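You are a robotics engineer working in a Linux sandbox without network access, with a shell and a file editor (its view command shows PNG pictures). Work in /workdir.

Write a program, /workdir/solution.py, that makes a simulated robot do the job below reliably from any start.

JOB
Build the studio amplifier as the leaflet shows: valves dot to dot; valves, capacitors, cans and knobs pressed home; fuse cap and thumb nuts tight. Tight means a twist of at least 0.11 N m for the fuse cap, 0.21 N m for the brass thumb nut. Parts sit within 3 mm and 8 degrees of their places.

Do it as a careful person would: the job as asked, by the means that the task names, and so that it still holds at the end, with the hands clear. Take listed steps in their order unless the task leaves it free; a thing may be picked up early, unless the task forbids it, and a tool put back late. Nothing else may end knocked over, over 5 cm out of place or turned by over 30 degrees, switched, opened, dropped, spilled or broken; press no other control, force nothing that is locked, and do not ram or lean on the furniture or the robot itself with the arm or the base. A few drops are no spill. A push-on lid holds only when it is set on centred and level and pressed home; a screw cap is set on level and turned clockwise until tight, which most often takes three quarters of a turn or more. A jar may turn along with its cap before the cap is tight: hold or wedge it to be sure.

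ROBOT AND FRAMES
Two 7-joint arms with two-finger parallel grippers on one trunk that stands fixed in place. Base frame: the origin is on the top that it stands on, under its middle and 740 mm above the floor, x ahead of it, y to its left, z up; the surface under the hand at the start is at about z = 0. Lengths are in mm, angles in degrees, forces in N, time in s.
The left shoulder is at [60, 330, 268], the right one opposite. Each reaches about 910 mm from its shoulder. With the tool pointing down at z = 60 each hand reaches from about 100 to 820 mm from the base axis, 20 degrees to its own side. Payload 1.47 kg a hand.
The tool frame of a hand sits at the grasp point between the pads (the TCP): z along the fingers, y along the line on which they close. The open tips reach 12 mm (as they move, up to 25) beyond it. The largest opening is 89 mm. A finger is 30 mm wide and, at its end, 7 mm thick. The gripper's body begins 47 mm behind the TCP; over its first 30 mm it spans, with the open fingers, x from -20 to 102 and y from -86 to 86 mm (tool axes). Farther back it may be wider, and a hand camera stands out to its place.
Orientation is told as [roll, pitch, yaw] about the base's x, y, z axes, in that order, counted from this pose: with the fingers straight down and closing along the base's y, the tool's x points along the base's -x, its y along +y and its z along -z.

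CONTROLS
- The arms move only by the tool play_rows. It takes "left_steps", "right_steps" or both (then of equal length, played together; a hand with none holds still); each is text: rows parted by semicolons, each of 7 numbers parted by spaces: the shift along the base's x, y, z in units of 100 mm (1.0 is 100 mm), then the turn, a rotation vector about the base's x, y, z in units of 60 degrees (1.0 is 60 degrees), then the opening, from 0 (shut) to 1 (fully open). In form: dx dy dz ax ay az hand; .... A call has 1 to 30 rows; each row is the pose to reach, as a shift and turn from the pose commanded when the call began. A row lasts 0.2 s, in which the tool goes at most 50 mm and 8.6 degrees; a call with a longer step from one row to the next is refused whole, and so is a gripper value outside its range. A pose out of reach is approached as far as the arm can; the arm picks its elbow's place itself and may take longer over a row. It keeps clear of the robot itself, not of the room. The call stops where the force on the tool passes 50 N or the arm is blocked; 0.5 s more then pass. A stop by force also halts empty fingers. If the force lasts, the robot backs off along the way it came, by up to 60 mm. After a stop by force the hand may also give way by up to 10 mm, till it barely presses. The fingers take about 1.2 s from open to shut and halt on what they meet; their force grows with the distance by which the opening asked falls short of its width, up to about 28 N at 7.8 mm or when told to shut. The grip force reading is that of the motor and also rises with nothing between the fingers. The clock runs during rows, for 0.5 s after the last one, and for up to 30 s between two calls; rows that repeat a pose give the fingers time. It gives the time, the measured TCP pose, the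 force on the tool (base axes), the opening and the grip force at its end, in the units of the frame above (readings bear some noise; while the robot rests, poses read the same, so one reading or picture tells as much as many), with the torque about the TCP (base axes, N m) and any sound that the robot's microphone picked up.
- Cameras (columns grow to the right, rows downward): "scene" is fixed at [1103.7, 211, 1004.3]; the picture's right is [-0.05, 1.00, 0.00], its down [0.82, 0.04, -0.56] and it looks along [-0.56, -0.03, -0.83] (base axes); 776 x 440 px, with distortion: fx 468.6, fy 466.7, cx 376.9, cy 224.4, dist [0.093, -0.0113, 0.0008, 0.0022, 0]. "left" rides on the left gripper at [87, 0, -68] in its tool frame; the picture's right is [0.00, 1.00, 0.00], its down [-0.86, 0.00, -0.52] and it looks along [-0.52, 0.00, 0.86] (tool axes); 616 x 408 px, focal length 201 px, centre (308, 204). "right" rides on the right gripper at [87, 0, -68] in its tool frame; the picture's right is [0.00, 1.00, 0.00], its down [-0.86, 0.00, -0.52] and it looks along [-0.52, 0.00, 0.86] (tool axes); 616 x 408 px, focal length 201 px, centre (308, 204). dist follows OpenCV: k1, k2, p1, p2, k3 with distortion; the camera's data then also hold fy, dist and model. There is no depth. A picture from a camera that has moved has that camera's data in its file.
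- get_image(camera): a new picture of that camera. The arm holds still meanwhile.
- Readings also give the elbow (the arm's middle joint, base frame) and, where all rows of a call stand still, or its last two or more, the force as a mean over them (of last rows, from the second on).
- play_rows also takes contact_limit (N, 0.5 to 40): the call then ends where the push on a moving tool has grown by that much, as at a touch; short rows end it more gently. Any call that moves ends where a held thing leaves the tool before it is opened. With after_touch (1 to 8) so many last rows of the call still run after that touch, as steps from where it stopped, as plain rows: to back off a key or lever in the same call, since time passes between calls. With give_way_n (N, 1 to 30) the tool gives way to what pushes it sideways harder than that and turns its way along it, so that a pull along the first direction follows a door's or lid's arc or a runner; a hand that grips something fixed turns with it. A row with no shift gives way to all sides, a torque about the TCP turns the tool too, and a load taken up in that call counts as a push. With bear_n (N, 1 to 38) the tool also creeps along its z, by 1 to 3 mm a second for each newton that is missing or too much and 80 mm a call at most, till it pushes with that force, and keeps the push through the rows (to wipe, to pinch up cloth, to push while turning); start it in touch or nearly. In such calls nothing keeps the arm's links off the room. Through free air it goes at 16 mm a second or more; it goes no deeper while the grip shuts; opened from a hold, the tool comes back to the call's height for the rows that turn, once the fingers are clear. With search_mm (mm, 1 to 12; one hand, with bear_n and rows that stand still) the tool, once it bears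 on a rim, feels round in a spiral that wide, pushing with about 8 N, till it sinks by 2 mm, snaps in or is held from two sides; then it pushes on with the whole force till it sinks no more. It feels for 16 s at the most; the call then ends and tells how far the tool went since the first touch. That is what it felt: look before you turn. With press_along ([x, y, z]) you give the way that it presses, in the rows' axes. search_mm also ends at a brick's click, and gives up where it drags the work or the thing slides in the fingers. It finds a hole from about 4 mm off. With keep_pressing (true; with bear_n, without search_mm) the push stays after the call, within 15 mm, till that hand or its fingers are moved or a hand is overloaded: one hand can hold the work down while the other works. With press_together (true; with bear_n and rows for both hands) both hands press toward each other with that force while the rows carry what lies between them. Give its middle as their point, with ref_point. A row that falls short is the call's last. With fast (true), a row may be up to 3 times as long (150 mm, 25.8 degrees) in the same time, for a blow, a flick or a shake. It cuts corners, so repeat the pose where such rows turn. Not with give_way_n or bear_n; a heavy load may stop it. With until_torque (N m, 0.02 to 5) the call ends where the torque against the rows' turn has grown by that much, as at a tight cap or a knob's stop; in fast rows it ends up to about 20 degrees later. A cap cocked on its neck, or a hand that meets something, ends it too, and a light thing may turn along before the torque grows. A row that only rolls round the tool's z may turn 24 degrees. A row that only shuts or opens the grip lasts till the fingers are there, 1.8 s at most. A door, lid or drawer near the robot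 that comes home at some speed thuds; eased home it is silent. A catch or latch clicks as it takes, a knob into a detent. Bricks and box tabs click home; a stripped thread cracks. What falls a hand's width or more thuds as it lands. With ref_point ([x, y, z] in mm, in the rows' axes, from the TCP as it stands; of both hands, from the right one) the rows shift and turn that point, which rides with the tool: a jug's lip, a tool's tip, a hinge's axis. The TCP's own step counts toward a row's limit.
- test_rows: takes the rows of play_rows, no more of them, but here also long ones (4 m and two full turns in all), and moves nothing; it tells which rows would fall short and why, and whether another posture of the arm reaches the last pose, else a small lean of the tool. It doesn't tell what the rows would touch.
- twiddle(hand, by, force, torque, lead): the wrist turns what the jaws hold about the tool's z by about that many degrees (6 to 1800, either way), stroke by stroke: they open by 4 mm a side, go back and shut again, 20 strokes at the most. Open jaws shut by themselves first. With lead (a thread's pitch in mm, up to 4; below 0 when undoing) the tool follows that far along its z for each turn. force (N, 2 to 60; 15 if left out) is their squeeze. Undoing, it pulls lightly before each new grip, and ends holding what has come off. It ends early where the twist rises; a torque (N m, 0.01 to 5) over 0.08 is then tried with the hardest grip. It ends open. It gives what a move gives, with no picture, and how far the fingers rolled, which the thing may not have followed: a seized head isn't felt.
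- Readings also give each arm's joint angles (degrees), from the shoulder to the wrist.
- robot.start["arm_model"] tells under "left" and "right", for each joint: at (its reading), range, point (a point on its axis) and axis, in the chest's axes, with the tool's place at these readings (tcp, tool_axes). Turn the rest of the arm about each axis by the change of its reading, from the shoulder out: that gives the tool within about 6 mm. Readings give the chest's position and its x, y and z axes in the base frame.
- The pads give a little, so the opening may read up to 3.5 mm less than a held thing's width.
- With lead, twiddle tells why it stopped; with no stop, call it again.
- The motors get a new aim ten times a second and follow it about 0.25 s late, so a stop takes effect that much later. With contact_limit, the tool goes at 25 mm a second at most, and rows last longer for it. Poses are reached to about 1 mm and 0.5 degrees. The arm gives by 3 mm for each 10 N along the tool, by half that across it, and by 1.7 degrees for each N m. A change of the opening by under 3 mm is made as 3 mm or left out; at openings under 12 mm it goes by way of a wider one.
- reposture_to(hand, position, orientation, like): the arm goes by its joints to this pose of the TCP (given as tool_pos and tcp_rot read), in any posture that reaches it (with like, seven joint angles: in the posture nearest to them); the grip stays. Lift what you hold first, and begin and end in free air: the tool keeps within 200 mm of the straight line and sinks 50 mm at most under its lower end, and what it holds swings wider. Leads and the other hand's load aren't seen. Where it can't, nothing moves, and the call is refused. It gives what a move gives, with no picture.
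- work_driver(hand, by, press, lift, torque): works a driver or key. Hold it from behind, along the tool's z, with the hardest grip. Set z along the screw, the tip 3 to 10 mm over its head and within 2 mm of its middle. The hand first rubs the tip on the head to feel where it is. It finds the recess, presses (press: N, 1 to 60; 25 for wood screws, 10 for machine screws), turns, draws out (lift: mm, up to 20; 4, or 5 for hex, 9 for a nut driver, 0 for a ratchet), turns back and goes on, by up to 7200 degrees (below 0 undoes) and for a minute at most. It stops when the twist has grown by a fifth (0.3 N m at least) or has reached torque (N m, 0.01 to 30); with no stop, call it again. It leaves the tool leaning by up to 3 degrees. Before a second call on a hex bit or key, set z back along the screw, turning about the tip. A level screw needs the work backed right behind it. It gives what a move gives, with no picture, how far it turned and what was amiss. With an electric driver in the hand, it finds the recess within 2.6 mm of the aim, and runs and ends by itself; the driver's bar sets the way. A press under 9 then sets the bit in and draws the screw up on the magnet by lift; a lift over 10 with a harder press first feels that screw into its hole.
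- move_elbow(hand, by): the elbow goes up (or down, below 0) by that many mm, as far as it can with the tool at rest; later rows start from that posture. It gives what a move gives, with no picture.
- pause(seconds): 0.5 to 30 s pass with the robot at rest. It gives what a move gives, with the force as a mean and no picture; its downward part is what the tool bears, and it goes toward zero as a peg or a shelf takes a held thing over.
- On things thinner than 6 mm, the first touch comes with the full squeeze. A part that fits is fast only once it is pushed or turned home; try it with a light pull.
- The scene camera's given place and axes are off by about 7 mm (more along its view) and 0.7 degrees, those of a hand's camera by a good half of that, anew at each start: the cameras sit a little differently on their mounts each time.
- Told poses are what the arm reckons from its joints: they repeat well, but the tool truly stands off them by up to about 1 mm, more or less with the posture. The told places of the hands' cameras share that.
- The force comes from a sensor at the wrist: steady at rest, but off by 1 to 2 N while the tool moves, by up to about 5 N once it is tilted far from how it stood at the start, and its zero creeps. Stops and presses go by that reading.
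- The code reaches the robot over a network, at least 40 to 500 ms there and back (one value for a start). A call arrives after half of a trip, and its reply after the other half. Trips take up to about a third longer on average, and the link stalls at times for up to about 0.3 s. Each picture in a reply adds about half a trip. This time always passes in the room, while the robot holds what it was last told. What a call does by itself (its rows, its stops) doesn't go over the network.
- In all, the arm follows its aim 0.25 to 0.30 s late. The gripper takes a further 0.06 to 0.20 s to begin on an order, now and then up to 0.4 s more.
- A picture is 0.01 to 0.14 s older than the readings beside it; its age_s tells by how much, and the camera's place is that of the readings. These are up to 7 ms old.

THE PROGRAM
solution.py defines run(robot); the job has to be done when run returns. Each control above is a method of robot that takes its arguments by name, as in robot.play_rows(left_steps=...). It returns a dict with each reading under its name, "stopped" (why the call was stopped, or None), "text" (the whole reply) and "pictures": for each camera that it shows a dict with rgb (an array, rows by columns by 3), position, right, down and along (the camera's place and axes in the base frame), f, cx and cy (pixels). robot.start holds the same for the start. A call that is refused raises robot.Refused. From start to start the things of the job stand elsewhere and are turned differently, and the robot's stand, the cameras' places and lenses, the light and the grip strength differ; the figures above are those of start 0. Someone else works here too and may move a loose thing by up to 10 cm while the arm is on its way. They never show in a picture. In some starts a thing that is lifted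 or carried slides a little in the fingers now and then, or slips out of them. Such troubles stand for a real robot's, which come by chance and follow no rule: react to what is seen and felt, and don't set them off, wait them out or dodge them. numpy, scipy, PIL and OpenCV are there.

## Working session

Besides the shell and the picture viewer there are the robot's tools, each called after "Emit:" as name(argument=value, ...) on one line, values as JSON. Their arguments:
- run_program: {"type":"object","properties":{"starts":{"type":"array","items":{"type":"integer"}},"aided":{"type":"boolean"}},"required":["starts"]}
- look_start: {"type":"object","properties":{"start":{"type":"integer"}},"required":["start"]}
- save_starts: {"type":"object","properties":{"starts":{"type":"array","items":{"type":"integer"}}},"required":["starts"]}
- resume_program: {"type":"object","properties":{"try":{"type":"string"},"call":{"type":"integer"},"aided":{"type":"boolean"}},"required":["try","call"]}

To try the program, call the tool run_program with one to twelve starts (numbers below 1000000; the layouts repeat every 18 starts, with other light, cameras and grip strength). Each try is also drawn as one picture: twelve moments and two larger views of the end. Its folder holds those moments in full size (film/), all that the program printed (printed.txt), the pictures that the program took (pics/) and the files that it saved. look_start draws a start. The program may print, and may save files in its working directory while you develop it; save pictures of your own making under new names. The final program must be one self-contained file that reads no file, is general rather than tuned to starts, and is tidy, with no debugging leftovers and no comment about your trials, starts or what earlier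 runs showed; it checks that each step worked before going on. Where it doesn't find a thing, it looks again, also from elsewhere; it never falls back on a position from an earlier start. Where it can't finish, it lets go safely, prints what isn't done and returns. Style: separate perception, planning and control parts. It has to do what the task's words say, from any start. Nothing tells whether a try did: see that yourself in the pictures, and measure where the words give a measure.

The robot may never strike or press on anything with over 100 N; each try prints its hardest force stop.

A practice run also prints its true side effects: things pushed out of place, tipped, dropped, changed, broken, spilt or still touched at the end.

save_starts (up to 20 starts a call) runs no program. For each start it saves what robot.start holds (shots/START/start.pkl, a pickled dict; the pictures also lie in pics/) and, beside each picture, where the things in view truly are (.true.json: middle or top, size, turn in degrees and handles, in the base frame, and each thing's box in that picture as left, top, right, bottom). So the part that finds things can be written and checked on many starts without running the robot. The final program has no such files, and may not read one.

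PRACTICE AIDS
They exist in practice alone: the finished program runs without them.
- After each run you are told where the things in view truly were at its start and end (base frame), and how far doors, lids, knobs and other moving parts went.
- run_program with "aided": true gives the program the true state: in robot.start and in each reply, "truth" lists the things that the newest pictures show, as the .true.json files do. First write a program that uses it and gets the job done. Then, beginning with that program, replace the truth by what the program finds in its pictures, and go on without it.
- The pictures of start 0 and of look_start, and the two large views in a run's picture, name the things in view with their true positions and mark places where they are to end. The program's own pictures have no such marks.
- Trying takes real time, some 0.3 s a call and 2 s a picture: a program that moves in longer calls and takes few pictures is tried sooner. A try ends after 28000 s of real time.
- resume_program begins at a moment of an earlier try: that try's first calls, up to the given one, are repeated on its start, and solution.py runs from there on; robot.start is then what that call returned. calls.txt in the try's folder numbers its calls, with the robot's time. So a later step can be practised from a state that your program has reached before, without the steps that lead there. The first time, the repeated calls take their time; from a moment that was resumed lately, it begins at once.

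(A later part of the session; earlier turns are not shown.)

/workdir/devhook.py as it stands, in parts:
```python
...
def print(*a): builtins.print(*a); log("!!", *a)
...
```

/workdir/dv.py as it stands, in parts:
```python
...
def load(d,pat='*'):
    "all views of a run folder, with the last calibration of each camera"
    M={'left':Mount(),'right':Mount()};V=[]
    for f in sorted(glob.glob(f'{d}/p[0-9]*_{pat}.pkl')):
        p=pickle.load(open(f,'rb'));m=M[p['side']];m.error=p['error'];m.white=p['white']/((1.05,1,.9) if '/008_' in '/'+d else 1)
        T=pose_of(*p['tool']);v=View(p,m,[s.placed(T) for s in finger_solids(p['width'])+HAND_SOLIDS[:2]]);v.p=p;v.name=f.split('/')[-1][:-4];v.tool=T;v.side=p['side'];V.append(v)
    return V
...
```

```bash
cd /workdir; cat src/75_scout.py src/65_grasps.py
```

```text
# ======================================================================================================================
# Control: looking
# ======================================================================================================================

TALLEST_LOOSE = 140.0


class Scout:
    """Takes the hands' cameras to where there is something to see, and keeps the bench up to date."""

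    def __init__(self, arms, bench):
        self.arms, self.bench = arms, bench

    def look_round(self, hand, centre, distance, spread=0 * X):
        """Views of a place from all round."""
        away = bearing(centre - SHOULDERS[hand.side])
        shots = [(40, 0, 0), (110, 1, 40), (180, 0, -20), (250, -1, 40), (320, 0, 0)]
        views = [self.arms.look(hand, overviews(centre + aside * spread, away + heading, distance + further), TALLEST_LOOSE)
                 for heading, aside, further in shots]
        return [view for view in views if view]

    def survey(self, pictures):
        """Finds the chassis, the trays and the parts, and learns how the hands' cameras sit."""
        bench, scene = self.bench, View(pictures["scene"], Mount())
        guess = spot_chassis([scene, *(hand.view(pictures[side]) for side, hand in self.arms.hands.items())])
        sides = ["right", "left"]
        for side in sides * 2:
            hand = self.arms.use(side)
            views = self.locate_chassis(hand, guess, calibrate=True)
            guess = bench.chassis.pose
            hand.mount.white, scene.mount.white = white_of(bench.chassis, views), white_of(bench.chassis, [scene])
            for model, poses in spot_trays([*views, scene], bench.solids()).items():
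                if model not in bench.trays and nearest_side(poses[0][:3, 3]) == side:
                    self.survey_tray(hand, model, poses, views)
            if len(bench.trays) == len(STOCK) and side == sides[-1]:
                return
        raise Setback("the trays are not to be seen")

    def locate_chassis(self, hand, guess, calibrate=False):
        """Finds the chassis near a guess, or else anywhere ahead; returns the views that show it."""
        for ahead in ((450, 0), (450, 250), (450, -250), (650, 0)):
            pose = pose_of((*ahead, 0)) if guess is None else guess
            views = self.look_round(hand, place(pose, PLATE * Z), 300, 50 * pose[:3, 0])
            if guess is not None and len(views) > 2:
                error = hand.mount.error
                fit = fit_fixture(CHASSIS.at(guess), views, [], 10, calibrate)
                if fit.support > 0.45:
                    self.bench.chassis = self.bench.chassis or CHASSIS.at(fit.pose)
                    self.bench.chassis.pose = fit.pose
                    return views
                hand.mount.error = error
            guess = spot_chassis(views)
        raise Setback("the chassis is not to be seen")

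    def survey_tray(self, hand, model, guesses, views):
        bench = self.bench
        views = views + self.look_round(hand, place(guesses[0], TRAY_TOP * Z), 330)
        bench.trays[model] = fit_tray(model, guesses, views, bench.solids())

        def beside_chassis(points):
            level = bench.ground(points)
            return np.where(level < PLATE, level, -100)

        for part in find_parts(STOCK[model], views, bench.solids(), bench.trays[model].pose[:3, 3], 300, beside_chassis):
            bench.add(part)

    def take_stock(self, near=()):
        """Makes sure of the doubtful parts, and looks for the missing ones: at the given places, then further out."""
        bench = self.bench
        for part in [part for part in bench.loose if not part.examined and (part.score < 0.22 or not part.upright)]:
            self.examine(part)
        middles = [bench.tray_of(kind).pose[:3, 3] for kind in bench.missing[:1]] + [bench.chassis.pose[:3, 3]]
        for centre in [*near, *middles, *(middle + 220 * out for middle in middles for out in spokes([0, 90, 180, 270]))]:
            if not bench.missing:
                return
            centre = centre * (1, 1, 0)
            views = self.look_round(self.arms.use(nearest_side(centre)), centre + TRAY_TOP * Z, 300)
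            for part in find_parts(3 * bench.missing, views, bench.solids(), centre, 220, bench.ground) if views else []:
                if part.kind in bench.missing:
                    bench.add(part)
                    self.examine(part)

    def examine(self, part):
        """Looks at a loose part closely from three sides, and strikes it off if it is not there."""
        kind, solids = part.kind, self.bench.solids(without=part)
        point = place(part.pose, (30 if kind.marked_on("side") and part.upright else kind.height / 2) * Z)
        views = []
        for side in sorted(SHOULDERS, key=lambda side: side != nearest_side(self.bench.tray_of(kind).pose[:3, 3])):
            if len(views) < 2 and 200 < norm((SHOULDERS[side] - point)[:2]) < 950:
                hand, away = self.arms.use(side), bearing(point - SHOULDERS[side])
                shots = (self.arms.look(hand, close_ups(point, away + heading, solids), TALLEST_LOOSE) for heading in (-115, 0, 115))
                views += [view for view in shots if view]
        seen = fit_part(part, views, solids, 3) if views else part
        if seen.score < kind.shows:
            self.bench.loose.remove(part)
            return False
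        part.pose, part.score, part.examined = seen.pose, seen.score, True
        if views and part.upright and kind.marked_on("side", "top"):
            part.pose = spun(part.pose, read_mark(part, views, solids) or 0)
        return True

    def confirm(self, part, view):
        """Brings a loose part up to date from a view; False if the view does not show it there."""
        kind, solids = part.kind, self.bench.solids(without=part)
        seen = fit_part(part, [view], solids, 2.5 if part.upright else 1)
        if seen.score < kind.shows * (0.6 if part.examined else 1):
            return False
        if part.upright and kind.marked_on("side", "top"):
            angle = read_mark(seen, [view], solids, 40 if kind.marked_on("side") else 180)
            if angle is None and not part.examined:
                return False
            seen.pose = spun(seen.pose, angle or 0)
        part.pose = seen.pose
        return True

    def check_load(self, hand, view):
        """Brings the held part up to date from a view of its own hand."""
        kind, solids = hand.load.kind, self.bench.solids()
        pads = place(hand.pose, (fingertip(hand.opening) - 8) * Z)
        seen = fit_held(hand.held, hand.pose, pads, view, solids)
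        if seen.score < 0.6 * kind.shows:
            return False
        angle = read_mark(seen, [view], solids, 25) if kind.marked_on("side", "top") else None
        if angle is not None:
            seen.pose = spun(seen.pose, angle if abs(angle) > 4 else angle / 2)
        hand.load.pose = inverse(hand.pose) @ seen.pose
        return True

    def line_up(self, hand, fixture, doubt):
        """Sees the held part and the fixture below it in one picture; False if the fixture is not where it was."""
        view = hand.view()
        self.check_load(hand, view)
        fit = fit_fixture(fixture, [view], self.bench.solids() + hand.held.solids, doubt)
        if fit.support > 0.35:
            fixture.pose = fit.pose
        return fit.support > 0.35

    def read_pins(self, hand):
        """Shows the foot of the held part to the other hand's camera, to learn how its pins stand."""
        arms, other = self.arms, self.arms.other(hand)
        pose = first_free(hand.linkage, showing_poses(hand.side), hand.opening, arms.obstacles(hand), load=hand.cargo)
        if pose is None:
            raise Setback("there is no room to show the pins")
        arms.go(hand, pose)
        view = arms.look(other, facing_poses(hand.held))
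        arms.park(other)
        angle = read_mark(hand.held, [view], [], 90) if view else None
        if angle is not None:
            hand.load.pose = spun(hand.load.pose, angle)


# ======================================================================================================================
# Planning: grasps and places
# ======================================================================================================================

SPINS = np.arange(0, 360, 10)
ANY_WAY, EITHER_WAY, ONE_WAY = tuple(SPINS), (0, 180), (0,)
STANDOFF = 85.0


@dataclass
class Handling:
    """How a kind of part is held and put in. Clear, strands, seat and home are heights of its foot over the bench."""
    hold: float              # the height on the part at which the pads take it
    inset: float             # how far the fingertips reach past that point
    lean: int                # how far the tool may lean while it puts the part in
    turns: tuple             # the ways round in which it fits
    clear: float             # nothing of its socket is higher than this
    strands: float           # where it stops if it misses the socket
    seat: float              # how far the hand takes it down
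    home: float              # where it ends
    snaps: bool = False      # whether it has to be pressed home
    torque: float = 0.0      # the twist (N m) to which it is screwed down


HANDLING = {KNOB: Handling(12, 8, 30, ONE_WAY, 66, 66, 53, 53, snaps=True),
            FUSE: Handling(32, 7, 30, ANY_WAY, 77, 77, 57, 52),
            CAP: Handling(17, 9, 30, ANY_WAY, 90, 77, 73, 68, torque=0.2),
            CAPACITOR: Handling(68, 16, 0, EITHER_WAY, 50, 50, 37, 37, snaps=True),
            DRIVER: Handling(57, 16, 0, ONE_WAY, 59, 50, 36, 36, snaps=True),
            CAN: Handling(56, 16, 20, EITHER_WAY, 116, 59, 50, 50, snaps=True),
            OUTPUT: Handling(79, 19, 0, ONE_WAY, 50, 50, 36, 36, snaps=True),
            RECTIFIER: Handling(75, 17, 0, ONE_WAY, 50, 50, 36, 36, snaps=True),
            GUARD: Handling(13, 7.5, 20, EITHER_WAY, 170, 164, 153, 150),
            NUT: Handling(11, 6, 20, ANY_WAY, 183, 183, 178, 171, torque=0.32)}


@dataclass
class Place:
    """Where a part is to be put, in the frame of a fixture, with heights of its foot as in Handling."""
    fixture: Fixture
    at: tuple
    turns: tuple
    clear: float
    strands: float
    seat: float
    axes: np.ndarray = field(default_factory=lambda: np.eye(3))

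    def pose(self, height, angle=0):
        return self.fixture.pose @ pose_of((*self.at, height), turn(Z, angle) @ self.axes)

    def takes(self, height):
        """Whether a part whose foot is at this height has found its way in."""
        return height < max(self.seat + 2.5, (self.seat + self.strands) / 2)


def socket_for(kind, at, bench):
    handling = HANDLING[kind]
    return Place(bench.chassis, at, handling.turns, handling.clear, handling.strands, handling.seat)


@dataclass
class Grasp:
    side: str
    grip: np.ndarray         # the tool's pose in the part's frame
    opening: float
    place: Place
    cost: float


def grip_on(kind, spin, pitch=0, retreat=0.0, lower=0.0):
    handling, axes = HANDLING[kind], tool_axes(spin, pitch)
    return pose_of((handling.hold - lower) * Z - (fingertip(kind.width) - handling.inset + retreat) * axes[:, 2], axes)


def backed(tools, distance):
    """Tool poses moved as nearly upward as they can go without the pads touching what lies between them."""
    tools = np.array(tools)
    closing = tools[..., :3, 1]
    tools[..., :3, 3] += distance * unit(Z - closing[..., 2:] * closing)
    return tools


def tightness(linkage, tools, width, slack, solids):
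    """How tight it is to come down to each tool pose and move the fingers there; infinite where it can't be done."""
    joints, fine = linkage.posture_for(np.concatenate([tools, backed(tools, STANDOFF)]))
    fine = fine.reshape(2, -1).all(axis=0) & (linkage.forearm_clearance(joints[:len(tools)], solids) > 5)
    room = np.full(len(tools), 10.0)
    for opening, rise in [(width, 0), *product([width + slack], (0, 9, 35, 65))]:
        if fine.any():
            found = hand_clearance(backed(tools[fine], rise), opening, solids)
            room[fine] = np.minimum(room[fine], found if rise else 10)
            fine[fine] = found >= (2.5 if rise else 1.2)
    return np.where(fine, (10 - room) ** 2 / 6, np.inf)


def turning(starts, ends):
    """A small cost for each turn of the hand from one pose to another."""
    return abs(wrap(bearing(ends[..., :3, 1].T) - bearing(starts[..., :3, 1].T))).T / 120


def picking_costs(part, linkage, solids, pitch, lower, slack):
    """Grips from all sides of a part, as deep as the ground allows, and how hard it is to take it by each."""
    kind, slant = part.kind, np.radians(pitch)
    cost = np.zeros(len(SPINS))
    if kind is GUARD:
        cost[SPINS % 180 != 0] = np.inf
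    elif kind.marked_on("side") and part.upright:
        cost = 6 * ramp(abs(wrap(SPINS - 90)), 20, 70) ** 2          # keeps the dot in the camera's sight
    picks = part.pose @ np.array([grip_on(kind, spin, pitch) for spin in SPINS])
    roll = abs(picks[:, 2, 1])
    cost += np.where((picks[:, 2, 2] < -0.3) & (roll < 0.52), 30 * roll, np.inf)
    usable = np.isfinite(cost)
    for retreat in np.arange(0, HANDLING[kind].inset + 7.5 * abs(np.sin(slant)) - 3.5 * abs(np.cos(slant)), 2.0):
        grips = np.array([grip_on(kind, spin, pitch, retreat, lower) for spin in SPINS])
        total = cost + retreat / 8
        if usable.any():
            total[usable] += tightness(linkage, part.pose @ grips[usable], kind.width, slack, solids)
        if np.isfinite(total).any() or not usable.any():
            break
    return grips, total


def plan_grasp(part, places, pitches, linkages, solids, lowerings=(0,)):
    """The easiest grasp by which the part can be taken and put in one of the places, or None.
    The linkages are given by side, the preferred arm first."""
    ideal, best = 0 if part.axis[2] > 0.5 else 50, None
    choices = [(8 * rank + abs(abs(pitch) - ideal) / 3 + lower / 6 + (14 - slack) / 2, side, pitch, lower, slack)
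               for (rank, side), pitch, lower, slack in product(enumerate(linkages), pitches, lowerings, (14, 7))]
    for prior, side, pitch, lower, slack in sorted(choices):
        if not places or best and prior >= best.cost:
            break
        grips, cost = picking_costs(part, linkages[side], solids, pitch, lower, slack)
        for spot in places:
            if prior + cost.min() + 1 >= (best.cost if best else np.inf):
                break
            seats = spot.pose(spot.seat) @ grips
            ends = (np.arange(len(SPINS))[:, None] + np.array(spot.turns) // 10) % len(SPINS)
            seat_cost = tightness(linkages[side], seats, part.kind.width, 9, solids)[ends]
            total = prior + cost + (seat_cost + turning((part.pose @ grips)[:, None], seats[ends])).min(axis=1)
            if total.min() < (best.cost if best else np.inf):
                best = Grasp(side, grips[total.argmin()], part.kind.width + slack, spot, total.min())
    return best


def has_room(kind, pose, solids, room):
    """Whether a part could rest at this pose with that much room beside it."""
    points = np.concatenate([solid.placed(shifted(pose, (room + 1) * Z)).skin(14) for solid in kind.solids])
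    return clearance(solids, points).min() > room


def standing_places(part, bench, shoulder):
    """Free places on the trays where a part can be stood upright: holes for parts with pins, else flat spots."""
    tray = bench.tray_of(part.kind)
    spots = tray.holes or product([0] if part.kind is GUARD else (-60, 0, 60), range(-110, 111, 44))
    sunk = part.kind.sunk if tray.holes else 0
    turns = EITHER_WAY if part.kind is GUARD else ANY_WAY
    places = [Place(tray, at, turns, TRAY_TOP, TRAY_TOP, TRAY_TOP - sunk) for at in spots]
    free = [spot for spot in places if has_room(part.kind, spot.pose(TRAY_TOP), bench.solids(without=part), 14)]
    return sorted(free, key=lambda spot: abs(norm(spot.pose(0)[:2, 3] - shoulder[:2]) - 450))[:5]


def lying_places(part, bench, linkage):
    """Clear places on or between the fixtures where a part can be laid down so that it is easy to stand up."""
    kind, tray, solids = part.kind, bench.trays[VALVE_TRAY], bench.obstacles(without=part)
    corners = np.concatenate([fixture.solids[0].skin(400) for fixture in bench.fixtures])
    hull = cv2.convexHull(unplace(tray.pose, corners)[:, :2].astype(np.float32))
    places = []
    for x, y, yaw in product(range(-90, 800, 20), range(-200, 200, 20), range(0, 360, 90)):
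        ends = np.array([x, y, 0]) + np.outer(np.linspace(0.2, 0.8, 3) * kind.height, spokes(yaw))
        if min(cv2.pointPolygonTest(hull, tuple(end[:2]), True) for end in ends) > 5:
            levels = bench.ground(place(tray.pose, ends))
            if levels.min() == levels.max() < PLATE:
                places.append(Place(tray, (x, y), ONE_WAY, *[levels[0] + kind.radius] * 3, turn(Z, yaw) @ turn(Y, 90)))
    places.sort(key=lambda spot: norm(spot.pose(0)[:3, 3] - part.middle))
    places = [spot for spot in places[:800] if has_room(kind, spot.pose(spot.seat), solids, 18)]
    grip = grip_on(kind, 0, 50, HANDLING[kind].inset + 16 - kind.radius)
    cost = tightness(linkage, np.array([spot.pose(spot.seat) @ grip for spot in places]).reshape(-1, 4, 4), kind.width, 14, solids)
    return [places[i] for i in np.argsort(cost, kind="stable")[:6] if np.isfinite(cost[i])]


def plan_move(part, socket, bench, linkages):
    """The grasp that takes a part to its socket, or else to a place from which that is easier; None if there is none."""
    solids, side, lean = bench.obstacles(without=part), next(iter(linkages)), HANDLING[part.kind].lean
    return (part.upright and plan_grasp(part, [socket], range(-lean, lean + 1, 10), linkages, solids)
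            or plan_grasp(part, standing_places(part, bench, SHOULDERS[side]), range(-70, 71, 10), linkages, solids)
            or plan_grasp(part, lying_places(part, bench, linkages[side]), range(-135, 136, 15), linkages, solids,
                          np.arange(0, max(1, HANDLING[part.kind].hold - 28), 13)))


def plan_turn(linkage, tool, load, spot, solids):
    """Which way round to put a held part in a place, or None if no way leaves room for the hand."""
    seats = np.array([spot.pose(spot.seat + 2, angle) @ inverse(load.pose) for angle in spot.turns])
    cost = tightness(linkage, seats, load.kind.width, 7, solids) + turning(tool, seats)
    return spot.turns[int(cost.argmin())] if np.isfinite(cost.min()) else None


def turning_room(linkage, joints, tool, centre, way, opening, solids):
    """How far a hand can turn about the vertical through a point: anticlockwise for way 1, clockwise for -1."""
    angles = way * np.arange(10, 301, 10)
    tools = np.array([swung(tool, turn(Z, angle), centre) for angle in angles])
    rolled = -linkage.roll * way * joints[6] + abs(angles)
    free = linkage.posture_for(tools)[1] & (rolled < 155) & (hand_clearance(backed(tools, 4), opening, solids) > 4)
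    return 10 * int(np.argmin(np.append(free, False)))


def nearest_side(point):
    return min(SHOULDERS, key=lambda side: norm(SHOULDERS[side] - point))


def rest_pose(side):
    outward = np.sign(SHOULDERS[side][1])
    return pose_of((470, outward * 620, 420), tool_axes(-outward * 30))


def showing_poses(side):
    """Poses high over the bench in which a hand points what it holds toward the other arm's side."""
    toward = -90 * np.sign(SHOULDERS[side][1])
    return [pose_of((x, -toward * 0.7, 450), tool_axes(toward * share, 55)) for x, share in product((470, 540, 400), (1, 0.8))]


def facing_poses(part):
    """Poses from which a hand's camera sees the foot of a part that the other hand shows."""
    return [camera_on(place(part.pose, 8 * Z), distance, angle, elevation, 90 - elevation - 12)
            for distance, elevation, angle in product((135, 160), (0, 10), fanned(bearing(part.axis), 12, 1))]
```

```bash
cd /workdir; cat devhook.py; cat lg.sh; cat exp.py
```

```text
# ---- development only
import pickle, time, builtins, traceback, os, re
np.set_printoptions(precision=1, suppress=True, linewidth=200)
LOG = open("log.txt", "w", buffering=1)
T0 = time.process_time()
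START = int(re.findall(r"start(\d+)", os.getcwd())[-1]) if re.findall(r"start(\d+)", os.getcwd()) else -1
def log(*a): builtins.print(*a, file=LOG)
def print(*a): builtins.print(*a); log("!!", *a)
def desc(T): return np.r_[T[:3, 3], bearing(T[:3, 0]), angle_between(T[:3, 2], Z)]
TAG = ["start"]; COUNT = [0]; TRUTH = [None]; CALLS = [0]; LAST = [None]; WORLD = {}
NAMES = {CAPACITOR: "can capacitor", KNOB: "fluted knob", FUSE: "cartridge fuse"}
_call, _view = Hand.call, Hand.view
def call(self, control, **kw):
    rep = _call(self, control, **kw); CALLS[0] += 1
    if control == "get_image":
        TRUTH[0] = rep.get("truth"); return rep
    s = self.side; opts = {k: v for k, v in kw.items() if not k.endswith("_steps") and k not in ("hand", "position", "orientation", "like", "press_along")}
    n = kw.get(s + "_steps", "").count(";") + 1
    P = self.pose
    extra = [x.split("; the commanded")[0].replace("the force on the tool changed by as much as was asked", "CONTACT").replace(" (left hand)", "").replace(" (right hand)", "") for x in rep["text"].split("\n") if not x.startswith(("left_", "right_", "time_s", "chest")) and "joints allow" not in x and "stops so far" not in x]
    o = ",".join(f"{k[:5]}={v}" if v is not True else k for k, v in opts.items())
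    log(f"  #{CALLS[0]} t{rep['time_s']:.0f} {s[0]} {control[:4]}{n} {o} p{P[:3,3]} h{heading_of(P):.1f} l{angle_between(P[:3,2],-Z):.1f} F{self.value('contact_force')} T{np.round(self.value('wrist_torque'),2).tolist()} w{self.opening:.1f}" + (f" foot{self.foot_height:.1f}" if self.load else "") + (f" q{self.joints.round().astype(int)}" if kw.get('fast') or control[:4]=='repo' else '') + (f" {extra}" if extra else ""))
    return rep
def view(self, picture=None):
    picture = picture or self.call("get_image", camera=self.side)["pictures"][self.side]
    v = _view(self, picture); COUNT[0] += 1
    p = dict(picture); p.update(tool=(self.pose[:3, 3], self.pose[:3, :3]), width=self.opening, truth=TRUTH[0], side=self.side, error=self.mount.error.copy(), white=self.mount.white.copy())
    b = WORLD.get("bench"); pack = lambda q: (q.kind.name, q.pose.copy())
    p.update(load=self.load and pack(self.held), loose=[pack(q) for q in b.loose], fitted=[pack(q) for q in b.fitted], fixtures=[(f.top, len(f.holes), f.pose.copy()) for f in b.fixtures], held=[pack(h.held) for h in WORLD["arms"].hands.values() if h.load])
    name = f"p{COUNT[0]:03d}_{self.side[0]}_{TAG[0]}.pkl"; pickle.dump(p, open(name, "wb")); v.name = name; log("  pic", name, f"call{CALLS[0]}")
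    return v
Hand.call, Hand.view = call, view
def true_of(part):
    c = [t for t in TRUTH[0] or [] if t["name"] == NAMES.get(part.kind, part.kind.name)]
    return min(c, key=lambda t: norm(np.array(t["centre"]) - part.middle)) if c else None
def err(part):
    t = true_of(part)
    if not t: return f"at{desc(part.pose)}"
    return f"e{part.middle - t['centre']} yaw{wrap(bearing(part.pose[:3, 0]) - t['yaw']):.1f} tilt{angle_between(part.axis, Z):.1f}/{t['tilt']}"
def wrap_method(cls, name, before=None, after=None):
    old = getattr(cls, name)
    def new(self, *a, **k):
        if before: before(self, *a, **k)
        r = old(self, *a, **k)
        if after: after(self, r, *a, **k)
        return r
    setattr(cls, name, new)
def tag(t): TAG[0] = t.replace(" ", "")
def spy(name):
    old = globals()[name]
    def new(*a, **k):
        r = old(*a, **k); WORLD[name] = r; return r
    globals()[name] = new
for n_ in ("fit_part", "fit_held", "fit_fixture", "read_mark"): spy(n_)
def mk():
    r = WORLD.pop("read_mark", "-"); return f"mark {r if r is None or isinstance(r, str) else round(float(r), 1)}"
def fixerr(f):
    t = [t for t in TRUTH[0] or [] if "chassis" in t["name"]]
    return f"e{f.pose[:2, 3] - t[0]['centre'][:2]} yaw{bearing(f.pose[:3, 0]) - t[0]['yaw']:.2f}" if t and f.top > 30 else f"at{desc(f.pose)}"
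wrap_method(Scout, "__init__", after=lambda s, r, arms, bench: WORLD.update(bench=bench, arms=arms))
wrap_method(Scout, "survey", lambda s, *a: tag("survey"), lambda s, r, *a: [log("FOUND", q.kind.name, f"{q.score:.2f}", q.middle, q.axis if not q.upright else "") for q in s.bench.loose] + [log("FIXTURES", [desc(f.pose) for f in s.bench.fixtures], "missing", [k.name for k in s.bench.missing])])
wrap_method(Scout, "locate_chassis", after=lambda s, r, h, *a, **k: log("CHASSIS", h.side, len(r), f"{WORLD['fit_fixture'].support:.2f}", fixerr(s.bench.chassis), h.mount.error[:3, 3], rotation_vector(h.mount.error[:3, :3])))
wrap_method(Scout, "take_stock", lambda s, *a: (tag("stock"), log("STOCK", a, [k.name for k in s.bench.missing])))
wrap_method(Scout, "examine", lambda s, q: tag("examine" + q.kind.name), lambda s, r, q: log("EXAMINE", q.kind.name, r, f"{WORLD['fit_part'].score:.2f}", err(q), mk()))
wrap_method(Scout, "confirm", after=lambda s, r, q, v: log("CONFIRM", q.kind.name, r, f"{WORLD['fit_part'].score:.2f}", err(q), mk()))
wrap_method(Scout, "check_load", after=lambda s, r, h, v: log("LOAD", h.load.kind.name, r, f"{WORLD['fit_held'].score:.2f}", err(h.held), mk(), "in tool", h.load.pose[:3, 3], h.load.axis * 57))
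wrap_method(Scout, "line_up", lambda s, h, f, d: tag(("high" if d > 3 else "hover") + h.load.kind.name), lambda s, r, h, f, d: log("LINEUP", r, f"{WORLD['fit_fixture'].support:.2f} n{WORLD['fit_fixture'].count}", fixerr(f)))
wrap_method(Scout, "read_pins", lambda s, h: tag("pins"), lambda s, r, h: log("PINS", mk(), err(h.held)))
wrap_method(Fitter, "fit", lambda s, k, at: log(f"STEP {k.name} {at} cpu{time.process_time() - T0:.0f}"))
wrap_method(Fitter, "choose", after=lambda s, r, k, so: (tag("over" + k.name), log("GRASP", k.name, r[1].side, f"spin{heading_of(r[1].grip):.0f} pitch{angle_between(r[1].grip[:3, 2], -Z):.0f} cost{r[1].cost:.1f} open{r[1].opening:.0f}", "socket" if r[1].place is so else r[1].place.at)))
wrap_method(Fitter, "recover", lambda s: log("RECOVER"))
_run = run
def run(robot):
    pickle.dump(robot.start, open("start.pkl", "wb"))
    if "SUBSETS" in globals(): STEPS[:] = [STEPS[i] for i in SUBSETS(START)]
    try: _run(robot)
    except Exception: log(traceback.format_exc()); raise
#!/bin/bash
# lg.sh RUN FROMPATTERN NLINES : log without travel and pictures
grep -v ' fast p\|^  pic' runs/$1/log.txt | grep -A${3:-40} -m${4:-1} -- "$2" | sed -e 's/  */ /g; s/\[ /[/g; s/ \]/]/g; s/\. / /g; s/\.\]/]/g; s/, /,/g; s/-0\.0\([],]\)/0\1/g; s/0\.0\([],]\)/0\1/g; s/stopped in row/row/; s/the [a-z]* tool went since the first touch/went/; s/it sank and bears again,or is held from two sides/SANK/; s/the torque grew by the amount asked/TORQUE/' | cut -c1-${5:-190}
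def SUBSETS(s): return [[0,1,2,3,4,14,15,16],[5,6,7,8,9,10],[11,12,13,14,15,16]][{36:0,38:0,40:0,52:0,37:1,39:1,45:1,46:1,47:2,48:2,49:2,50:2}.get(s,0)]
```

```bash
cd /workdir; ./lg.sh 009_start40 "STEP fuse cap" 62 1 170
```

```text
STEP fuse cap (140,-68) cpu41
GRASP fuse cap left spin90 pitch10 cost3.4 open39 socket
CONFIRM fuse cap True 0.58 e[-0.8 -2.1 0] yaw0.4 tilt0.0/0 mark -
 #173 t341 l play1 p[769.8 338.2 123] h-222.6 l9.9 F[0.1 -0.1 0.5] T[0.02,0.02,0.01] w39.6
 #174 t345 l play15 conta=6 p[770.3 339.1 52.5] h-222.6 l10.0 F[0.2 -0.4 0.5] T[0.06,0.03,0.01] w39.6
 #175 t346 l play1 p[770.3 339.2 52.7] h-222.5 l10.0 F[0.2 -0.4 0.7] T[0.06,0.03,0.01] w25.7
 #176 t348 l play6 p[770.3 339 137.6] h-222.6 l9.9 F[0.5 0 -0.2] T[0.01,0.07,0] w25.7 foot105.0
LOAD fuse cap True 0.56 e[-0.7 -0.8 -0.9] yaw-0.0 tilt1.0/1 mark - in tool [-3.5 -0 33.5] [10.7 -0 -56]
LINEUP True 0.66 n573 e[-2.3 -2.8] yaw0.12
 #179 t353 l play5 p[542.3 188.5 132.8] h-225.1 l11.0 F[0.4 -0.2 0.1] T[0.03,0.06,0] w25.7 foot99.3
LOAD fuse cap True 0.60 e[-0.7 -0.7 -0.8] yaw-0.1 tilt0.9/1 mark - in tool [-3.7 0.2 33.5] [11.7 -0.1 -55.8]
LINEUP True 0.53 n390 e[-2.6 -3.4] yaw-0.01
 #181 t354 l play1 p[543.4 187.3 129.8] h-225.0 l11.8 F[0.3 -0.1 0.3] T[0.03,0.04,0.01] w25.7 foot96.2
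 #182 t355 l play1 p[542 188.6 129.7] h-225.0 l11.7 F[0.3 -0.3 0.2] T[0.05,0.04,0] w25.7 foot96.1
 #183 t357 l play9 conta=3 p[542 187.8 108.8] h-225.0 l12.4 F[0.2 -0.3 0.9] T[0.04,0.01,0] w25.7 foot75.2 ['row 9: CONTACT']
 #184 t359 l play1 p[542 187.8 108.8] h-225.0 l12.4 F[0.3 -0.1 0.2] T[0.01,0.03,0] w34.3
 #185 t360 l play2 p[544.5 185.3 107.6] h-224.9 l0.2 F[0.2 -0.1 0] T[0.02,0.03,0] w34.3
 #186 t362 l play7 p[544 184.9 108] h-84.7 l0.4 F[0.4 -0.5 0] T[0.08,0.05,-0.01] w34.3
 #187 t363 l play2 p[544.1 185.6 108] h-44.7 l0.2 F[0.5 -0.1 0.2] T[0.01,0.06,0] w34.3
 #188 t364 l play1 p[543.9 184.9 108] h-45.0 l0.2 F[0.4 -0.1 0.2] T[0.01,0.05,0] w34.3
 #189 t364 l play1 p[545.1 184.8 107.9] h-45.0 l0.3 F[0.2 -0.3 0.1] T[0.04,0.01,0.01] w34.3
 #190 t366 l play1 p[546.8 186.6 108.4] h-44.9 l0.4 F[4 2.1 -0.1] T[0.05,0.01,-0.02] w25.7
 #191 t368 l play7 bear_=4,until=0.2 p[543.3 188 107.6] h-179.8 l0.4 F[-0.2 10.1 2.9] T[0.14,0.05,0.05] w25.7 foot74.7
 #192 t370 l play7 bear_=4,until=0.2 p[546.7 189.6 107.1] h44.9 l0.7 F[6.6 4.5 5] T[0.07,-0.17,0.02] w25.7 foot74.2
 #193 t371 l play1 bear_=4,until=0.2 p[547.1 189.1 107] h25.2 l0.5 F[7.1 3.6 3.2] T[0.03,-0.21,0.01] w25.7 foot74.1
 #194 t372 l play1 p[547 189.1 106.9] h25.2 l0.5 F[0.4 -0.1 0.1] T[0.01,0.05,0] w34.3
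 #195 t373 l play1 p[539.7 181.4 102.6] h24.7 l0.9 F[0.5 -0.4 0] T[0.05,0.07,0.01] w34.3
 #196 t377 l play19 p[550 186.5 102.9] h-183.1 l0.8 F[0.4 -0.1 0.4] T[0.02,0.05,0.01] w34.3
 #197 t381 l play16 p[539.5 189.4 103.1] h-55.2 l0.8 F[0.6 -0.1 0] T[0.02,0.09,0] w34.3
 #198 t382 l play1 p[544.2 185.6 106.5] h-54.8 l0.1 F[0.7 -0.1 0.2] T[0.01,0.09,-0.01] w34.3
 #199 t383 l play1 p[544.3 184.3 107.5] h-54.9 l0.1 F[0.4 -0.1 0] T[0.02,0.05,0] w34.3
 #200 t384 l play1 p[546.8 186.4 108.3] h-54.7 l0.1 F[4.3 1.6 0.2] T[-0.02,0,-0.03] w25.2
 #201 t386 l play7 bear_=4,until=0.2 p[543.1 188.6 107.7] h-193.9 l0.4 F[-0.5 10.7 3.4] T[0.23,0.03,0.06] w25.2 foot74.8
 #202 t388 l play7 bear_=4,until=0.2 p[547.5 189.2 107.2] h25.9 l0.6 F[8.3 4.6 3.9] T[0,-0.13,0.02] w25.2 foot74.3
 #203 t390 l play1 p[547.5 189.2 107.1] h25.9 l0.6 F[0.5 0.1 -0.2] T[-0.02,0.07,0] w34.3
 #204 t390 l play1 p[538.5 181.8 102.3] h25.2 l0.7 F[0 0 0.6] T[0.01,0,0.01] w34.3
 #205 t395 l play19 p[551.2 184.8 102.3] h-182.7 l0.7 F[0.4 -0.3 -0.1] T[0.05,0.05,0] w34.3
 #206 t399 l play16 p[539.8 190.5 102.4] h-54.9 l0.8 F[0.6 -0.6 0.3] T[0.09,0.09,0] w34.3
 #207 t399 l play1 p[544.3 184.9 106.8] h-53.8 l0.2 F[0.3 -0.3 0.5] T[0.04,0.04,0] w34.3
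 #208 t400 l play1 p[544.5 185.2 107.1] h-54.3 l0.4 F[0.3 -0.4 0.4] T[0.06,0.04,0] w34.3
 #209 t401 l play1 p[546.5 187 107.6] h-54.2 l0.4 F[4.6 1.2 0.4] T[0.08,-0.01,-0.03] w24.7
 #210 t403 l play7 bear_=4,until=0.2 p[543.7 188.3 107] h-193.7 l0.4 F[2.2 11.1 1] T[0.19,0.03,0.04] w24.7 foot74.1
 #211 t405 l play7 bear_=4,until=0.2 p[546.8 188.9 106.4] h26.1 l0.8 F[9.6 4 2] T[0.07,0,0.03] w24.7 foot73.5
 #212 t407 l play1 p[546.9 189 106.3] h26.1 l0.6 F[0.1 -0.3 0] T[0.03,0.01,0] w34.1
 #213 t408 l play1 p[538.7 182.1 102.4] h25.6 l0.4 F[0.1 -0.2 0.1] T[0.03,0.02,0] w34.1
 #214 t412 l play19 p[550.5 184.5 101.5] h-182.2 l0.5 F[0.6 -0.4 0] T[0.06,0.09,0] w34.1
 #215 t416 l play16 p[539.7 189.7 102] h-54.3 l0.4 F[0.8 -0.1 0] T[0.01,0.12,0] w34.1
 #216 t417 l play1 p[544.4 185.3 106.2] h-53.9 l0.2 F[0.4 -0.8 -0.2] T[0.11,0.05,0] w34.1
 #217 t418 l play1 p[546.6 186.7 106.6] h-53.6 l0.2 F[5.2 0.2 0] T[0,0.06,0.01] w25.2
 #218 t420 l play7 bear_=4,until=0.2 p[543.7 188.4 106] h-193.2 l0.2 F[0.6 10.3 2.5] T[0.14,0.1,0.04] w25.2 foot73.1
 #219 t422 l play7 bear_=4,until=0.2 p[544.8 186.8 105.6] h67.5 l0.8 F[-0.2 -2.9 0.4] T[0.05,0.14,-0.09] w24.7 foot72.7 ['row 7: TORQUE']
 #220 t423 l play2 p[545.8 186.7 105.8] h-252.0 l0.6 F[3.9 -4 0] T[0.07,0.03,-0.03] w24.7 foot72.9
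 #221 t424 l play1 p[545.9 186.6 105.7] h-251.9 l0.6 F[0.1 -0.4 -0.1] T[0.06,0.01,0] w34.1
 #222 t425 l play1 p[543.3 187.8 105.7] h-251.9 l0.2 F[0.1 -0.4 0.2] T[0.06,0.02,0.01] w34.1
 #223 t427 l play7 p[543.8 181.7 105.3] h-112.0 l0.4 F[0.1 -0.5 0.2] T[0.07,0.01,0] w34.1
 #224 t428 l play3 p[546.1 182.9 105.5] h-51.8 l0.4 F[0.1 -0.3 0.2] T[0.05,0.01,0] w34.1
 #225 t429 l play1 p[544 184.9 105.5] h-52.0 l0.2 F[0.3 -0.6 0.3] T[0.1,0.04,0] w34.1
 #226 t430 l play1 p[544 184.8 105.6] h-52.0 l0.3 F[0.2 -0.4 0] T[0.07,0.02,0] w34.1
 #227 t432 l play1 p[546.7 186.2 105.5] h-51.9 l0.6 F[4 0.2 0.2] T[0.09,-0.07,0] w25.2
 #228 t433 l play7 bear_=4,until=0.2 p[543.8 183.9 105.2] h-115.0 l0.1 F[-2.5 -1.3 1.1] T[0.08,0.01,-0.12] w25.2 foot72.3 ['row 5: TORQUE']
 #229 t434 l play2 p[546.5 183.8 105.5] h-74.6 l0.4 F[4.9 -4.3 -0.2] T[0,0.07,-0.04] w25.2 foot72.6
 #230 t436 l play1 p[546.6 183.8 105.4] h-74.4 l0.4 F[0.4 -0.2 -0.3] T[0.04,0.05,0] w34.3
 #231 t436 l play1 p[542.6 187.2 105.1] h-74.4 l0.3 F[0.3 -0.2 -0.1] T[0.03,0.04,0] w34.3
```

```bash
cd /workdir; ls runs/009_start40 | grep -v '^p[0-9]'; head -c 1500 runs/009_start40/calls.txt; echo; grep -rhoi "the commanded[^']*" runs/*/log.txt runs/*/printed.txt | sed 's/[0-9.-]\+/N/g' | sort | uniq -c | sort -rn | head
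```

```text
calls.txt
film
film.png
log.txt
pics
printed.txt
solution.py
start.pkl
1 3.3 s play_rows
2 5.7 s play_rows
3 7.1 s play_rows
4 9.3 s play_rows
5 11.5 s play_rows
6 11.6 s get_image
7 13.2 s play_rows
8 13.3 s get_image
9 14.9 s play_rows
10 15.0 s get_image
11 16.6 s play_rows
12 16.7 s get_image
13 18.3 s play_rows
14 18.4 s get_image
15 22.9 s play_rows
16 28.7 s reposture_to
17 30.3 s play_rows
18 30.4 s get_image
19 32.0 s play_rows
20 32.1 s get_image
21 33.7 s play_rows
22 33.8 s get_image
23 35.4 s play_rows
24 35.5 s get_image
25 37.1 s play_rows
26 37.2 s get_image
27 53.7 s play_rows
28 56.1 s play_rows
29 57.5 s play_rows
30 63.1 s reposture_to
31 65.6 s play_rows
32 65.6 s get_image
33 67.3 s play_rows
34 67.3 s get_image
35 69.0 s play_rows
36 69.0 s get_image
37 70.8 s play_rows
38 70.8 s get_image
39 72.5 s play_rows
40 72.5 s get_image
41 78.2 s play_rows
42 80.2 s play_rows
43 80.2 s get_image
44 81.9 s play_rows
45 81.9 s get_image
46 83.6 s play_rows
47 83.7 s get_image
48 85.3 s play_rows
49 85.3 s get_image
50 87.0 s play_rows
51 87.0 s get_image
52 103.4 s play_rows
53 107.2 s reposture_to
54 109.4 s play_rows
55 109.5 s get_image
56 112.2 s play_rows
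57 112.3 s get_image
58 115.2 s play_rows
59 117.2 s play_rows
60 117.2 s get_image
61 121.8 s play_rows
62 123.8 s play_rows
63 125.0 s play_rows
64 126.1 s reposture_to
65 127.5 s play_rows
66 128.6 s play_rows
67 129.4 s play_rows
68 130.3 s play_rows
69 131.4 s play_rows
70 133.8 s reposture_to
71 136.0 s play_rows
72 136.1 s get_image
73 142.2 s play_rows
74 143.6 s play_
     38 the commanded pose now lies on the row
     10 the commanded pose is now the measured one
```

```bash
cd /workdir; cat runs/009*/log.txt | grep -o "\['.*\]$" | sed 's/-\?[0-9][0-9.]*/N/g' | sort | uniq -c | sort -rn | head -30 | cut -c1-330
```

```text
    130 ['stopped in row N: CONTACT']
     50 ['stopped in row N: the torque grew by the amount asked']
     42 ['the right tool went since the first touch: [N, N, N]']
     23 ['the left tool went since the first touch: [N, N, N]']
     19 ['stopped in row N: the force on the tool passed its limit at N N (the readings are from after the stop)']
     17 ['the right tool went since the first touch: [N, N, N]', 'heard: snap', 'stopped in row N: it sank and bears again, or is held from two sides']
     17 ['right hand out of reach, approached as far as the arm can: row N (row N: the arm would meet the other arm; short by N mm and N degrees)']
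     13 ['the left tool went since the first touch: [N, N, N]', 'heard: snap', 'stopped in row N: it sank and bears again, or is held from two sides']
     10 ['left hand out of reach, approached as far as the arm can: row N (row N: the arm would meet the other arm; short by N mm and N degrees)']
      5 ['output valve']
      4 ['the right tool went since the first touch: [N, N, N]', 'stopped in row N: it sank and bears again, or is held from two sides']
      4 ['the left tool went since the first touch: [N, N, N]', 'stopped in row N: it sank and bears again, or is held from two sides']
      4 ['fuse cap']
      2 ['thumb nut']
      2 ['right hand out of reach, approached as far as the arm can: row N (row N: the arm is stretched; short by N mm and N degrees)', 'the right tool went since the first touch: [N, N, N]']
      2 ['right hand out of reach, approached as far as the arm can: row N (row N: joint N at its end (N is at the shoulder); short by N mm and N degrees)', 'the right tool went since the first touch: [N, N, N]']
      2 ['heard: thud', 'stopped in row N: the held thing left the tool']
      2 ['heard: snap']
      2 ['capacitor']
      1 ['the right tool went since the first touch: [N, N, N]', 'stopped in row N: the held thing left the tool']
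      1 ['shield can']
      1 ['right hand out of reach, approached as far as the arm can: row N (row N: the arm is stretched; short by N mm and N degrees)']
      1 ['rectifier valve']
      1 ['output valve', 'output valve']
      1 ['heard: snap', 'stopped in row N: the force on the tool passed its limit at N N (the readings are from after the stop)']
      1 ['heard: snap', 'stopped in row N: CONTACT']
      1 ['heard: pop']
```

```bash
cd /workdir; grep -rh "the commanded pose now lies" runs/*/log.txt runs/*/printed.txt | head -3 | cut -c1-500;  grep -rh "the commanded pose is now the" runs/*/log.txt runs/*/printed.txt | head -3 | cut -c1-500; grep -l "heard: pop" runs/009*/log.txt; grep -B6 -A3 "heard: pop" runs/009*/log.txt | cut -c1-260; python -c "
import pickle; s=pickle.load(open('runs/009_start40/start.pkl','rb')); print(s.keys()); print(s['text'][:1500])"
```

```text
    TEXT ["stopped in row 9 (left hand): the force on the tool changed by as much as was asked; the commanded pose now lies on the row's line, as far along as the tool got"]
    TEXT ["stopped in row 9 (left hand): the force on the tool changed by as much as was asked; the commanded pose now lies on the row's line, as far along as the tool got"]
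    TEXT ["stopped in row 4 (left hand): the force on the tool changed by as much as was asked; the commanded pose now lies on the row's line, as far along as the tool got"]
    TEXT ['the left tool went since the first touch: [-1.8, -1.0, -13.7]', 'heard: snap', 'stopped in row 3 (left hand): it sank and bears again, or is held from two sides; the commanded pose is now the measured one']
    TEXT ['the left tool went since the first touch: [-0.2, 0.2, -0.1]', 'stopped in row 3 (left hand): it sank and bears again, or is held from two sides; the commanded pose is now the measured one']
    TEXT ['the right tool went since the first touch: [-0.2, -0.1, -11.2]', 'heard: snap', 'stopped in row 3 (right hand): it sank and bears again, or is held from two sides; the commanded pose is now the measured one']
runs/009_start50/log.txt
runs/009_start50/log.txt-  #487 t1240 r play8 fast p[441.3 180.  204.1] h-123.3 l0.4 F[-0.2  0.4 -0.2] T[-0.07, -0.03, 0.0] w58.8 q[51 35  3 72 -1 73 -3]
runs/009_start50/log.txt-  pic p161_r_overoutputvalve.pkl call488
runs/009_start50/log.txt-CONFIRM output valve True 0.39 e[-0.8 -0.8 -1.5] yaw1.7 tilt0.0/2 mark None
runs/009_start50/log.txt-  #489 t1242 r play1  p[441.2 179.1 189.7] h-123.3 l0.1 F[-0.4  0.  -0.2] T[-0.02, -0.06, 0.0] w58.8
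runs/009_start50/log.txt-  #490 t1246 r play15 conta=6 p[441.2 179.3 119.4] h-123.3 l0.1 F[-0.3  0.2 -0.3] T[-0.03, -0.04, 0.0] w58.8
runs/009_start50/log.txt-  #491 t1248 r play1  p[441.3 179.3 119.9] h-123.3 l0.1 F[-0.5  0.4  0. ] T[-0.07, -0.1, 0.01] w43.7
runs/009_start50/log.txt:  #492 t1251 r play6  p[440.6 179.1 204. ] h-123.3 l0.1 F[-1.2  0.  -1.9] T[-0.01, -0.18, 0.0] w43.7 foot120.7 ['heard: pop']
runs/009_start50/log.txt-  #493 t1252 r play3 fast p[443.4 181.3 282.7] h-125.0 l0.2 F[-0.5  0.3 -0.8] T[-0.05, -0.09, 0.01] w43.7 foot199.4 q[52 37  2 56 -1 87 -2]
runs/009_start50/log.txt-  pic p162_r_highoutputvalve.pkl call494
runs/009_start50/log.txt-LOAD output valve True 0.44 e[1.4 1.6 0.8] yaw2.0 tilt4.2/7 mark None in tool [ 9.7  0.3 82.2] [ -4.3  -0.2 -56.8]
dict_keys(['stopped', 'text', 'time_s', 'left_tool_pos', 'left_tcp_rot', 'left_contact_force', 'left_wrist_torque', 'left_width', 'left_finger_force', 'left_joint angles', 'left_elbow', 'right_tool_pos', 'right_tcp_rot', 'right_contact_force', 'right_wrist_torque', 'right_width', 'right_finger_force', 'right_joint angles', 'right_elbow', 'chest position', 'chest axes', 'truth', 'pictures', 'arm_model'])
time_s: 0.0
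left_tool_pos: [319.0, 225.9, 374.2]
left_tcp_rot: [0.1, 0.1, -0.1]
left_contact_force: [0.0, 0.0, 0.0]
left_wrist_torque: [0.0, 0.0, 0.0]
left_width: 88.8
left_finger_force: 0.1
left_joint angles: [62.3, -43.1, -24.3, 124.8, -16.4, 95.6, -137.6]
left_elbow: [2.1, 486.0, 515.0]
right_tool_pos: [379.7, -95.3, 372.2]
right_tcp_rot: [0.0, 0.0, -0.1]
right_contact_force: [0.0, 0.0, 0.0]
right_wrist_torque: [0.0, 0.0, 0.0]
right_width: 88.8
right_finger_force: 0.0
right_joint angles: [49.4, -15.5, -10.9, 109.0, -2.9, 86.2, -140.9]
right_elbow: [48.8, -357.9, 564.2]
chest position: [0.0, 0.0, 267.8]
chest axes: [[1.0, -0.0002, 0.0], [0.0002, 1.0, 0.0], [0.0, 0.0, 1.0]]
```

```bash
cd /workdir; ./lg.sh 009_start52 "STEP thumb nut" 50 1 160
```

```text
STEP thumb nut (100,0) cpu38
GRASP thumb nut left spin-70 pitch0 cost0.0 open43 socket
CONFIRM thumb nut True 0.58 at[731.4 321.3 20 -147.8 0] mark -
 #225 t469 l play1 p[732.2 320.6 120] h-218.0 l0.2 F[0.4 0.2 0] T[-0.02,0.06,0] w42.8
 #226 t473 l play15 conta=6 p[730.8 322.1 49.2] h-217.7 l0.2 F[0.6 0.1 0.3] T[-0.02,0.08,0] w42.8
 #227 t474 l play1 p[731.7 320.9 49.4] h-217.7 l0.2 F[0.6 0.1 0.2] T[-0.02,0.07,0] w42.8
 #228 t475 l play1 p[731.4 320.9 49.7] h-217.7 l0.2 F[0.3 -0.2 0.3] T[-0.01,0.06,0] w27.9
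 #229 t478 l play6 p[731.5 321.1 134.7] h-217.7 l0.2 F[0.3 0.3 -0.2] T[-0.03,0.05,0] w27.9 foot105.0
 #231 t481 l play1 p[702.1 302.6 292.9] h-217.7 l0.2 F[0.3 -0.1 0.1] T[0.01,0.04,0.01] w0.0 foot263.2
!! Setback: the thumb nut slipped out of the fingers.
RECOVER
 #232 t482 l play1 p[702.1 302.5 302.4] h-217.7 l0.2 F[0.5 0 0.2] T[-0.01,0.08,0] w0.0
STOCK ([array([702.1,302.7,271.2])],) ['thumb nut']
 #244 t503 l repo1 p[671.2 341.1 399.6] h-78.4 l25.0 F[0.4 0.3 -0.2] T[-0.03,0.05,-0.02] w88.8 q[-11 32 0 48 25 99 94]
 #250 t519 l repo1 p[671.7 334.6 400] h79.6 l25.1 F[0.2 -0.4 0.3] T[0.01,0.04,0.03] w88.8 q[9 32 2 48 -26 99 -94]
EXAMINE thumb nut True 0.26 at[751.6 340.8 20 -147.8 0] mark -
STOCK () []
STEP thumb nut (100,0) cpu42
GRASP thumb nut left spin-70 pitch0 cost0.0 open43 socket
CONFIRM thumb nut True 0.58 at[668 281.3 20 -147.8 0] mark -
 #255 t527 l play1 p[668 281.1 121.1] h-217.9 l0.1 F[0.2 -0.2 -0.1] T[0.04,0.01,-0.01] w42.0
 #256 t531 l play15 conta=6 p[668.5 281.3 49] h-217.4 l0.1 F[0.3 0.2 0.2] T[-0.02,0.04,0] w42.0
 #257 t532 l play1 p[667.5 281.1 49.2] h-217.9 l0.1 F[0.2 0.2 0.4] T[-0.02,0.02,0.01] w42.0
 #258 t534 l play1 p[667.4 281 49.2] h-217.9 l0.1 F[0.3 0 0.2] T[-0.01,0.06,0.01] w27.9
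 #259 t536 l play6 p[667.6 281.4 134.3] h-217.9 l0.1 F[0 0 -0.3] T[0.01,0.01,0.01] w27.9 foot104.6
LOAD thumb nut True 0.65 at[514.8 82.6 262.4 -144.4 1.5] mark - in tool [0.1 -1 30.2] [1.1 0.1 -57]
LINEUP True 0.80 n254 e[0.3 -0] yaw0.49
 #262 t543 l play8 p[516.2 83.9 292.2] h-64.6 l0.2 F[0.3 0.1 -0.1] T[-0.02,0.06,0.01] w27.9 foot262.0
 #263 t544 l play4 p[517 81.6 223.2] h-64.7 l0.8 F[0.2 0.1 0.3] T[-0.03,0.04,0] w27.9 foot193.1
LOAD thumb nut True 0.59 at[517.2 82.3 192.4 5.3 0.1] mark - in tool [0.1 0.5 30.8] [0.9 -0 -57]
LINEUP True 0.47 n221 e[-1.3 1.3] yaw-0.04
 #265 t546 l play1 p[513 82.8 219.1] h-64.7 l1.3 F[0.3 0.2 -0.1] T[-0.03,0.05,0] w27.9 foot188.3
 #266 t547 l play1 p[513.4 81.5 220.2] h-65.2 l0.8 F[0.3 0.1 -0.1] T[-0.01,0.05,0] w27.9 foot189.4
 #267 t550 l play5 conta=3 p[514.4 82.1 207.5] h-65.2 l0.8 F[1.5 -0.8 -0.4] T[-0.02,-0.03,0] w27.9 foot176.7 ['row 5: CONTACT']
 #268 t552 l play7 bear_=4,until=0.32 p[515.1 81.5 205.8] h-200.4 l1.4 F[1.8 -4.2 4.3] T[-0.19,-0.04,0.02] w27.5 foot175.0
 #269 t554 l play7 bear_=4,until=0.32 p[514.1 81.6 205.2] h24.4 l1.1 F[-0.3 -2.5 4.5] T[-0.01,0.13,0.03] w27.5 foot174.4
 #270 t555 l play1 bear_=4,until=0.32 p[514.1 81.7 205.1] h5.2 l0.8 F[-0.9 -0.8 4.7] T[-0.14,0.07,0.02] w27.5 foot174.3
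 #271 t557 l play1 p[514 81.8 205] h5.2 l0.8 F[0.3 -0.1 0.3] T[0.02,0.04,0] w36.8
 #272 t558 l play1 p[515.3 83.9 201.6] h5.2 l0.6 F[0.2 0.1 0.5] T[-0.02,0.02,0] w36.8
 #273 t560 l play7 p[512.4 82.6 201.1] h-219.7 l0.4 F[0.2 0.1 0.4] T[0,0.04,0] w36.8
 #274 t563 l play7 p[515.5 82.2 201.3] h-83.9 l0.4 F[0.2 0 0.4] T[0,0.04,-0.01] w36.8
 #275 t564 l play1 p[515.2 82.2 201.3] h-64.8 l0.3 F[0.1 0 0.4] T[0,0.02,0] w36.8
 #276 t565 l play1 p[515.2 83.3 204.1] h-65.0 l0.2 F[0.2 0.2 0] T[-0.03,0.07,-0.02] w36.8
 #277 t566 l play1 p[514.9 82.9 203.8] h-65.1 l0.2 F[0.3 -0.1 0.5] T[0.01,0.05,0] w36.8
 #278 t568 l play1 p[514.1 82.6 203.7] h-64.6 l0.2 F[0.1 0.2 0.5] T[-0.03,0.07,-0.01] w27.9
 #279 t572 l play19 bear_=4,until=0.32 p[516.1 80.8 203.4] h-213.7 l0.2 F[0.3 -3.5 4.6] T[-0.05,0.05,0.01] w27.9 foot173.7
 #280 t577 l play18 bear_=4,until=0.32 p[513.5 81.3 202.9] h5.1 l0.3 F[-4.8 -0.3 3.7] T[0,0.06,0.03] w27.9 foot173.2
 #281 t579 l play1 p[513.5 81.4 202.9] h5.0 l0.3 F[0.2 0 0.3] T[0.02,0.03,0.01] w36.8
 #282 t580 l play1 p[515.4 84 201.7] h5.0 l0.2 F[0.3 0 0.2] T[0,0.04,0] w36.8
 #283 t582 l play7 p[513.8 82.5 202.2] h-219.3 l0.2 F[0.2 0.1 0.6] T[0,0.03,0.01] w37.2
 #284 t584 l play7 p[516.3 81.9 201.5] h-84.0 l0.4 F[0.1 0.1 0.1] T[-0.01,0.03,0.01] w36.8
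```

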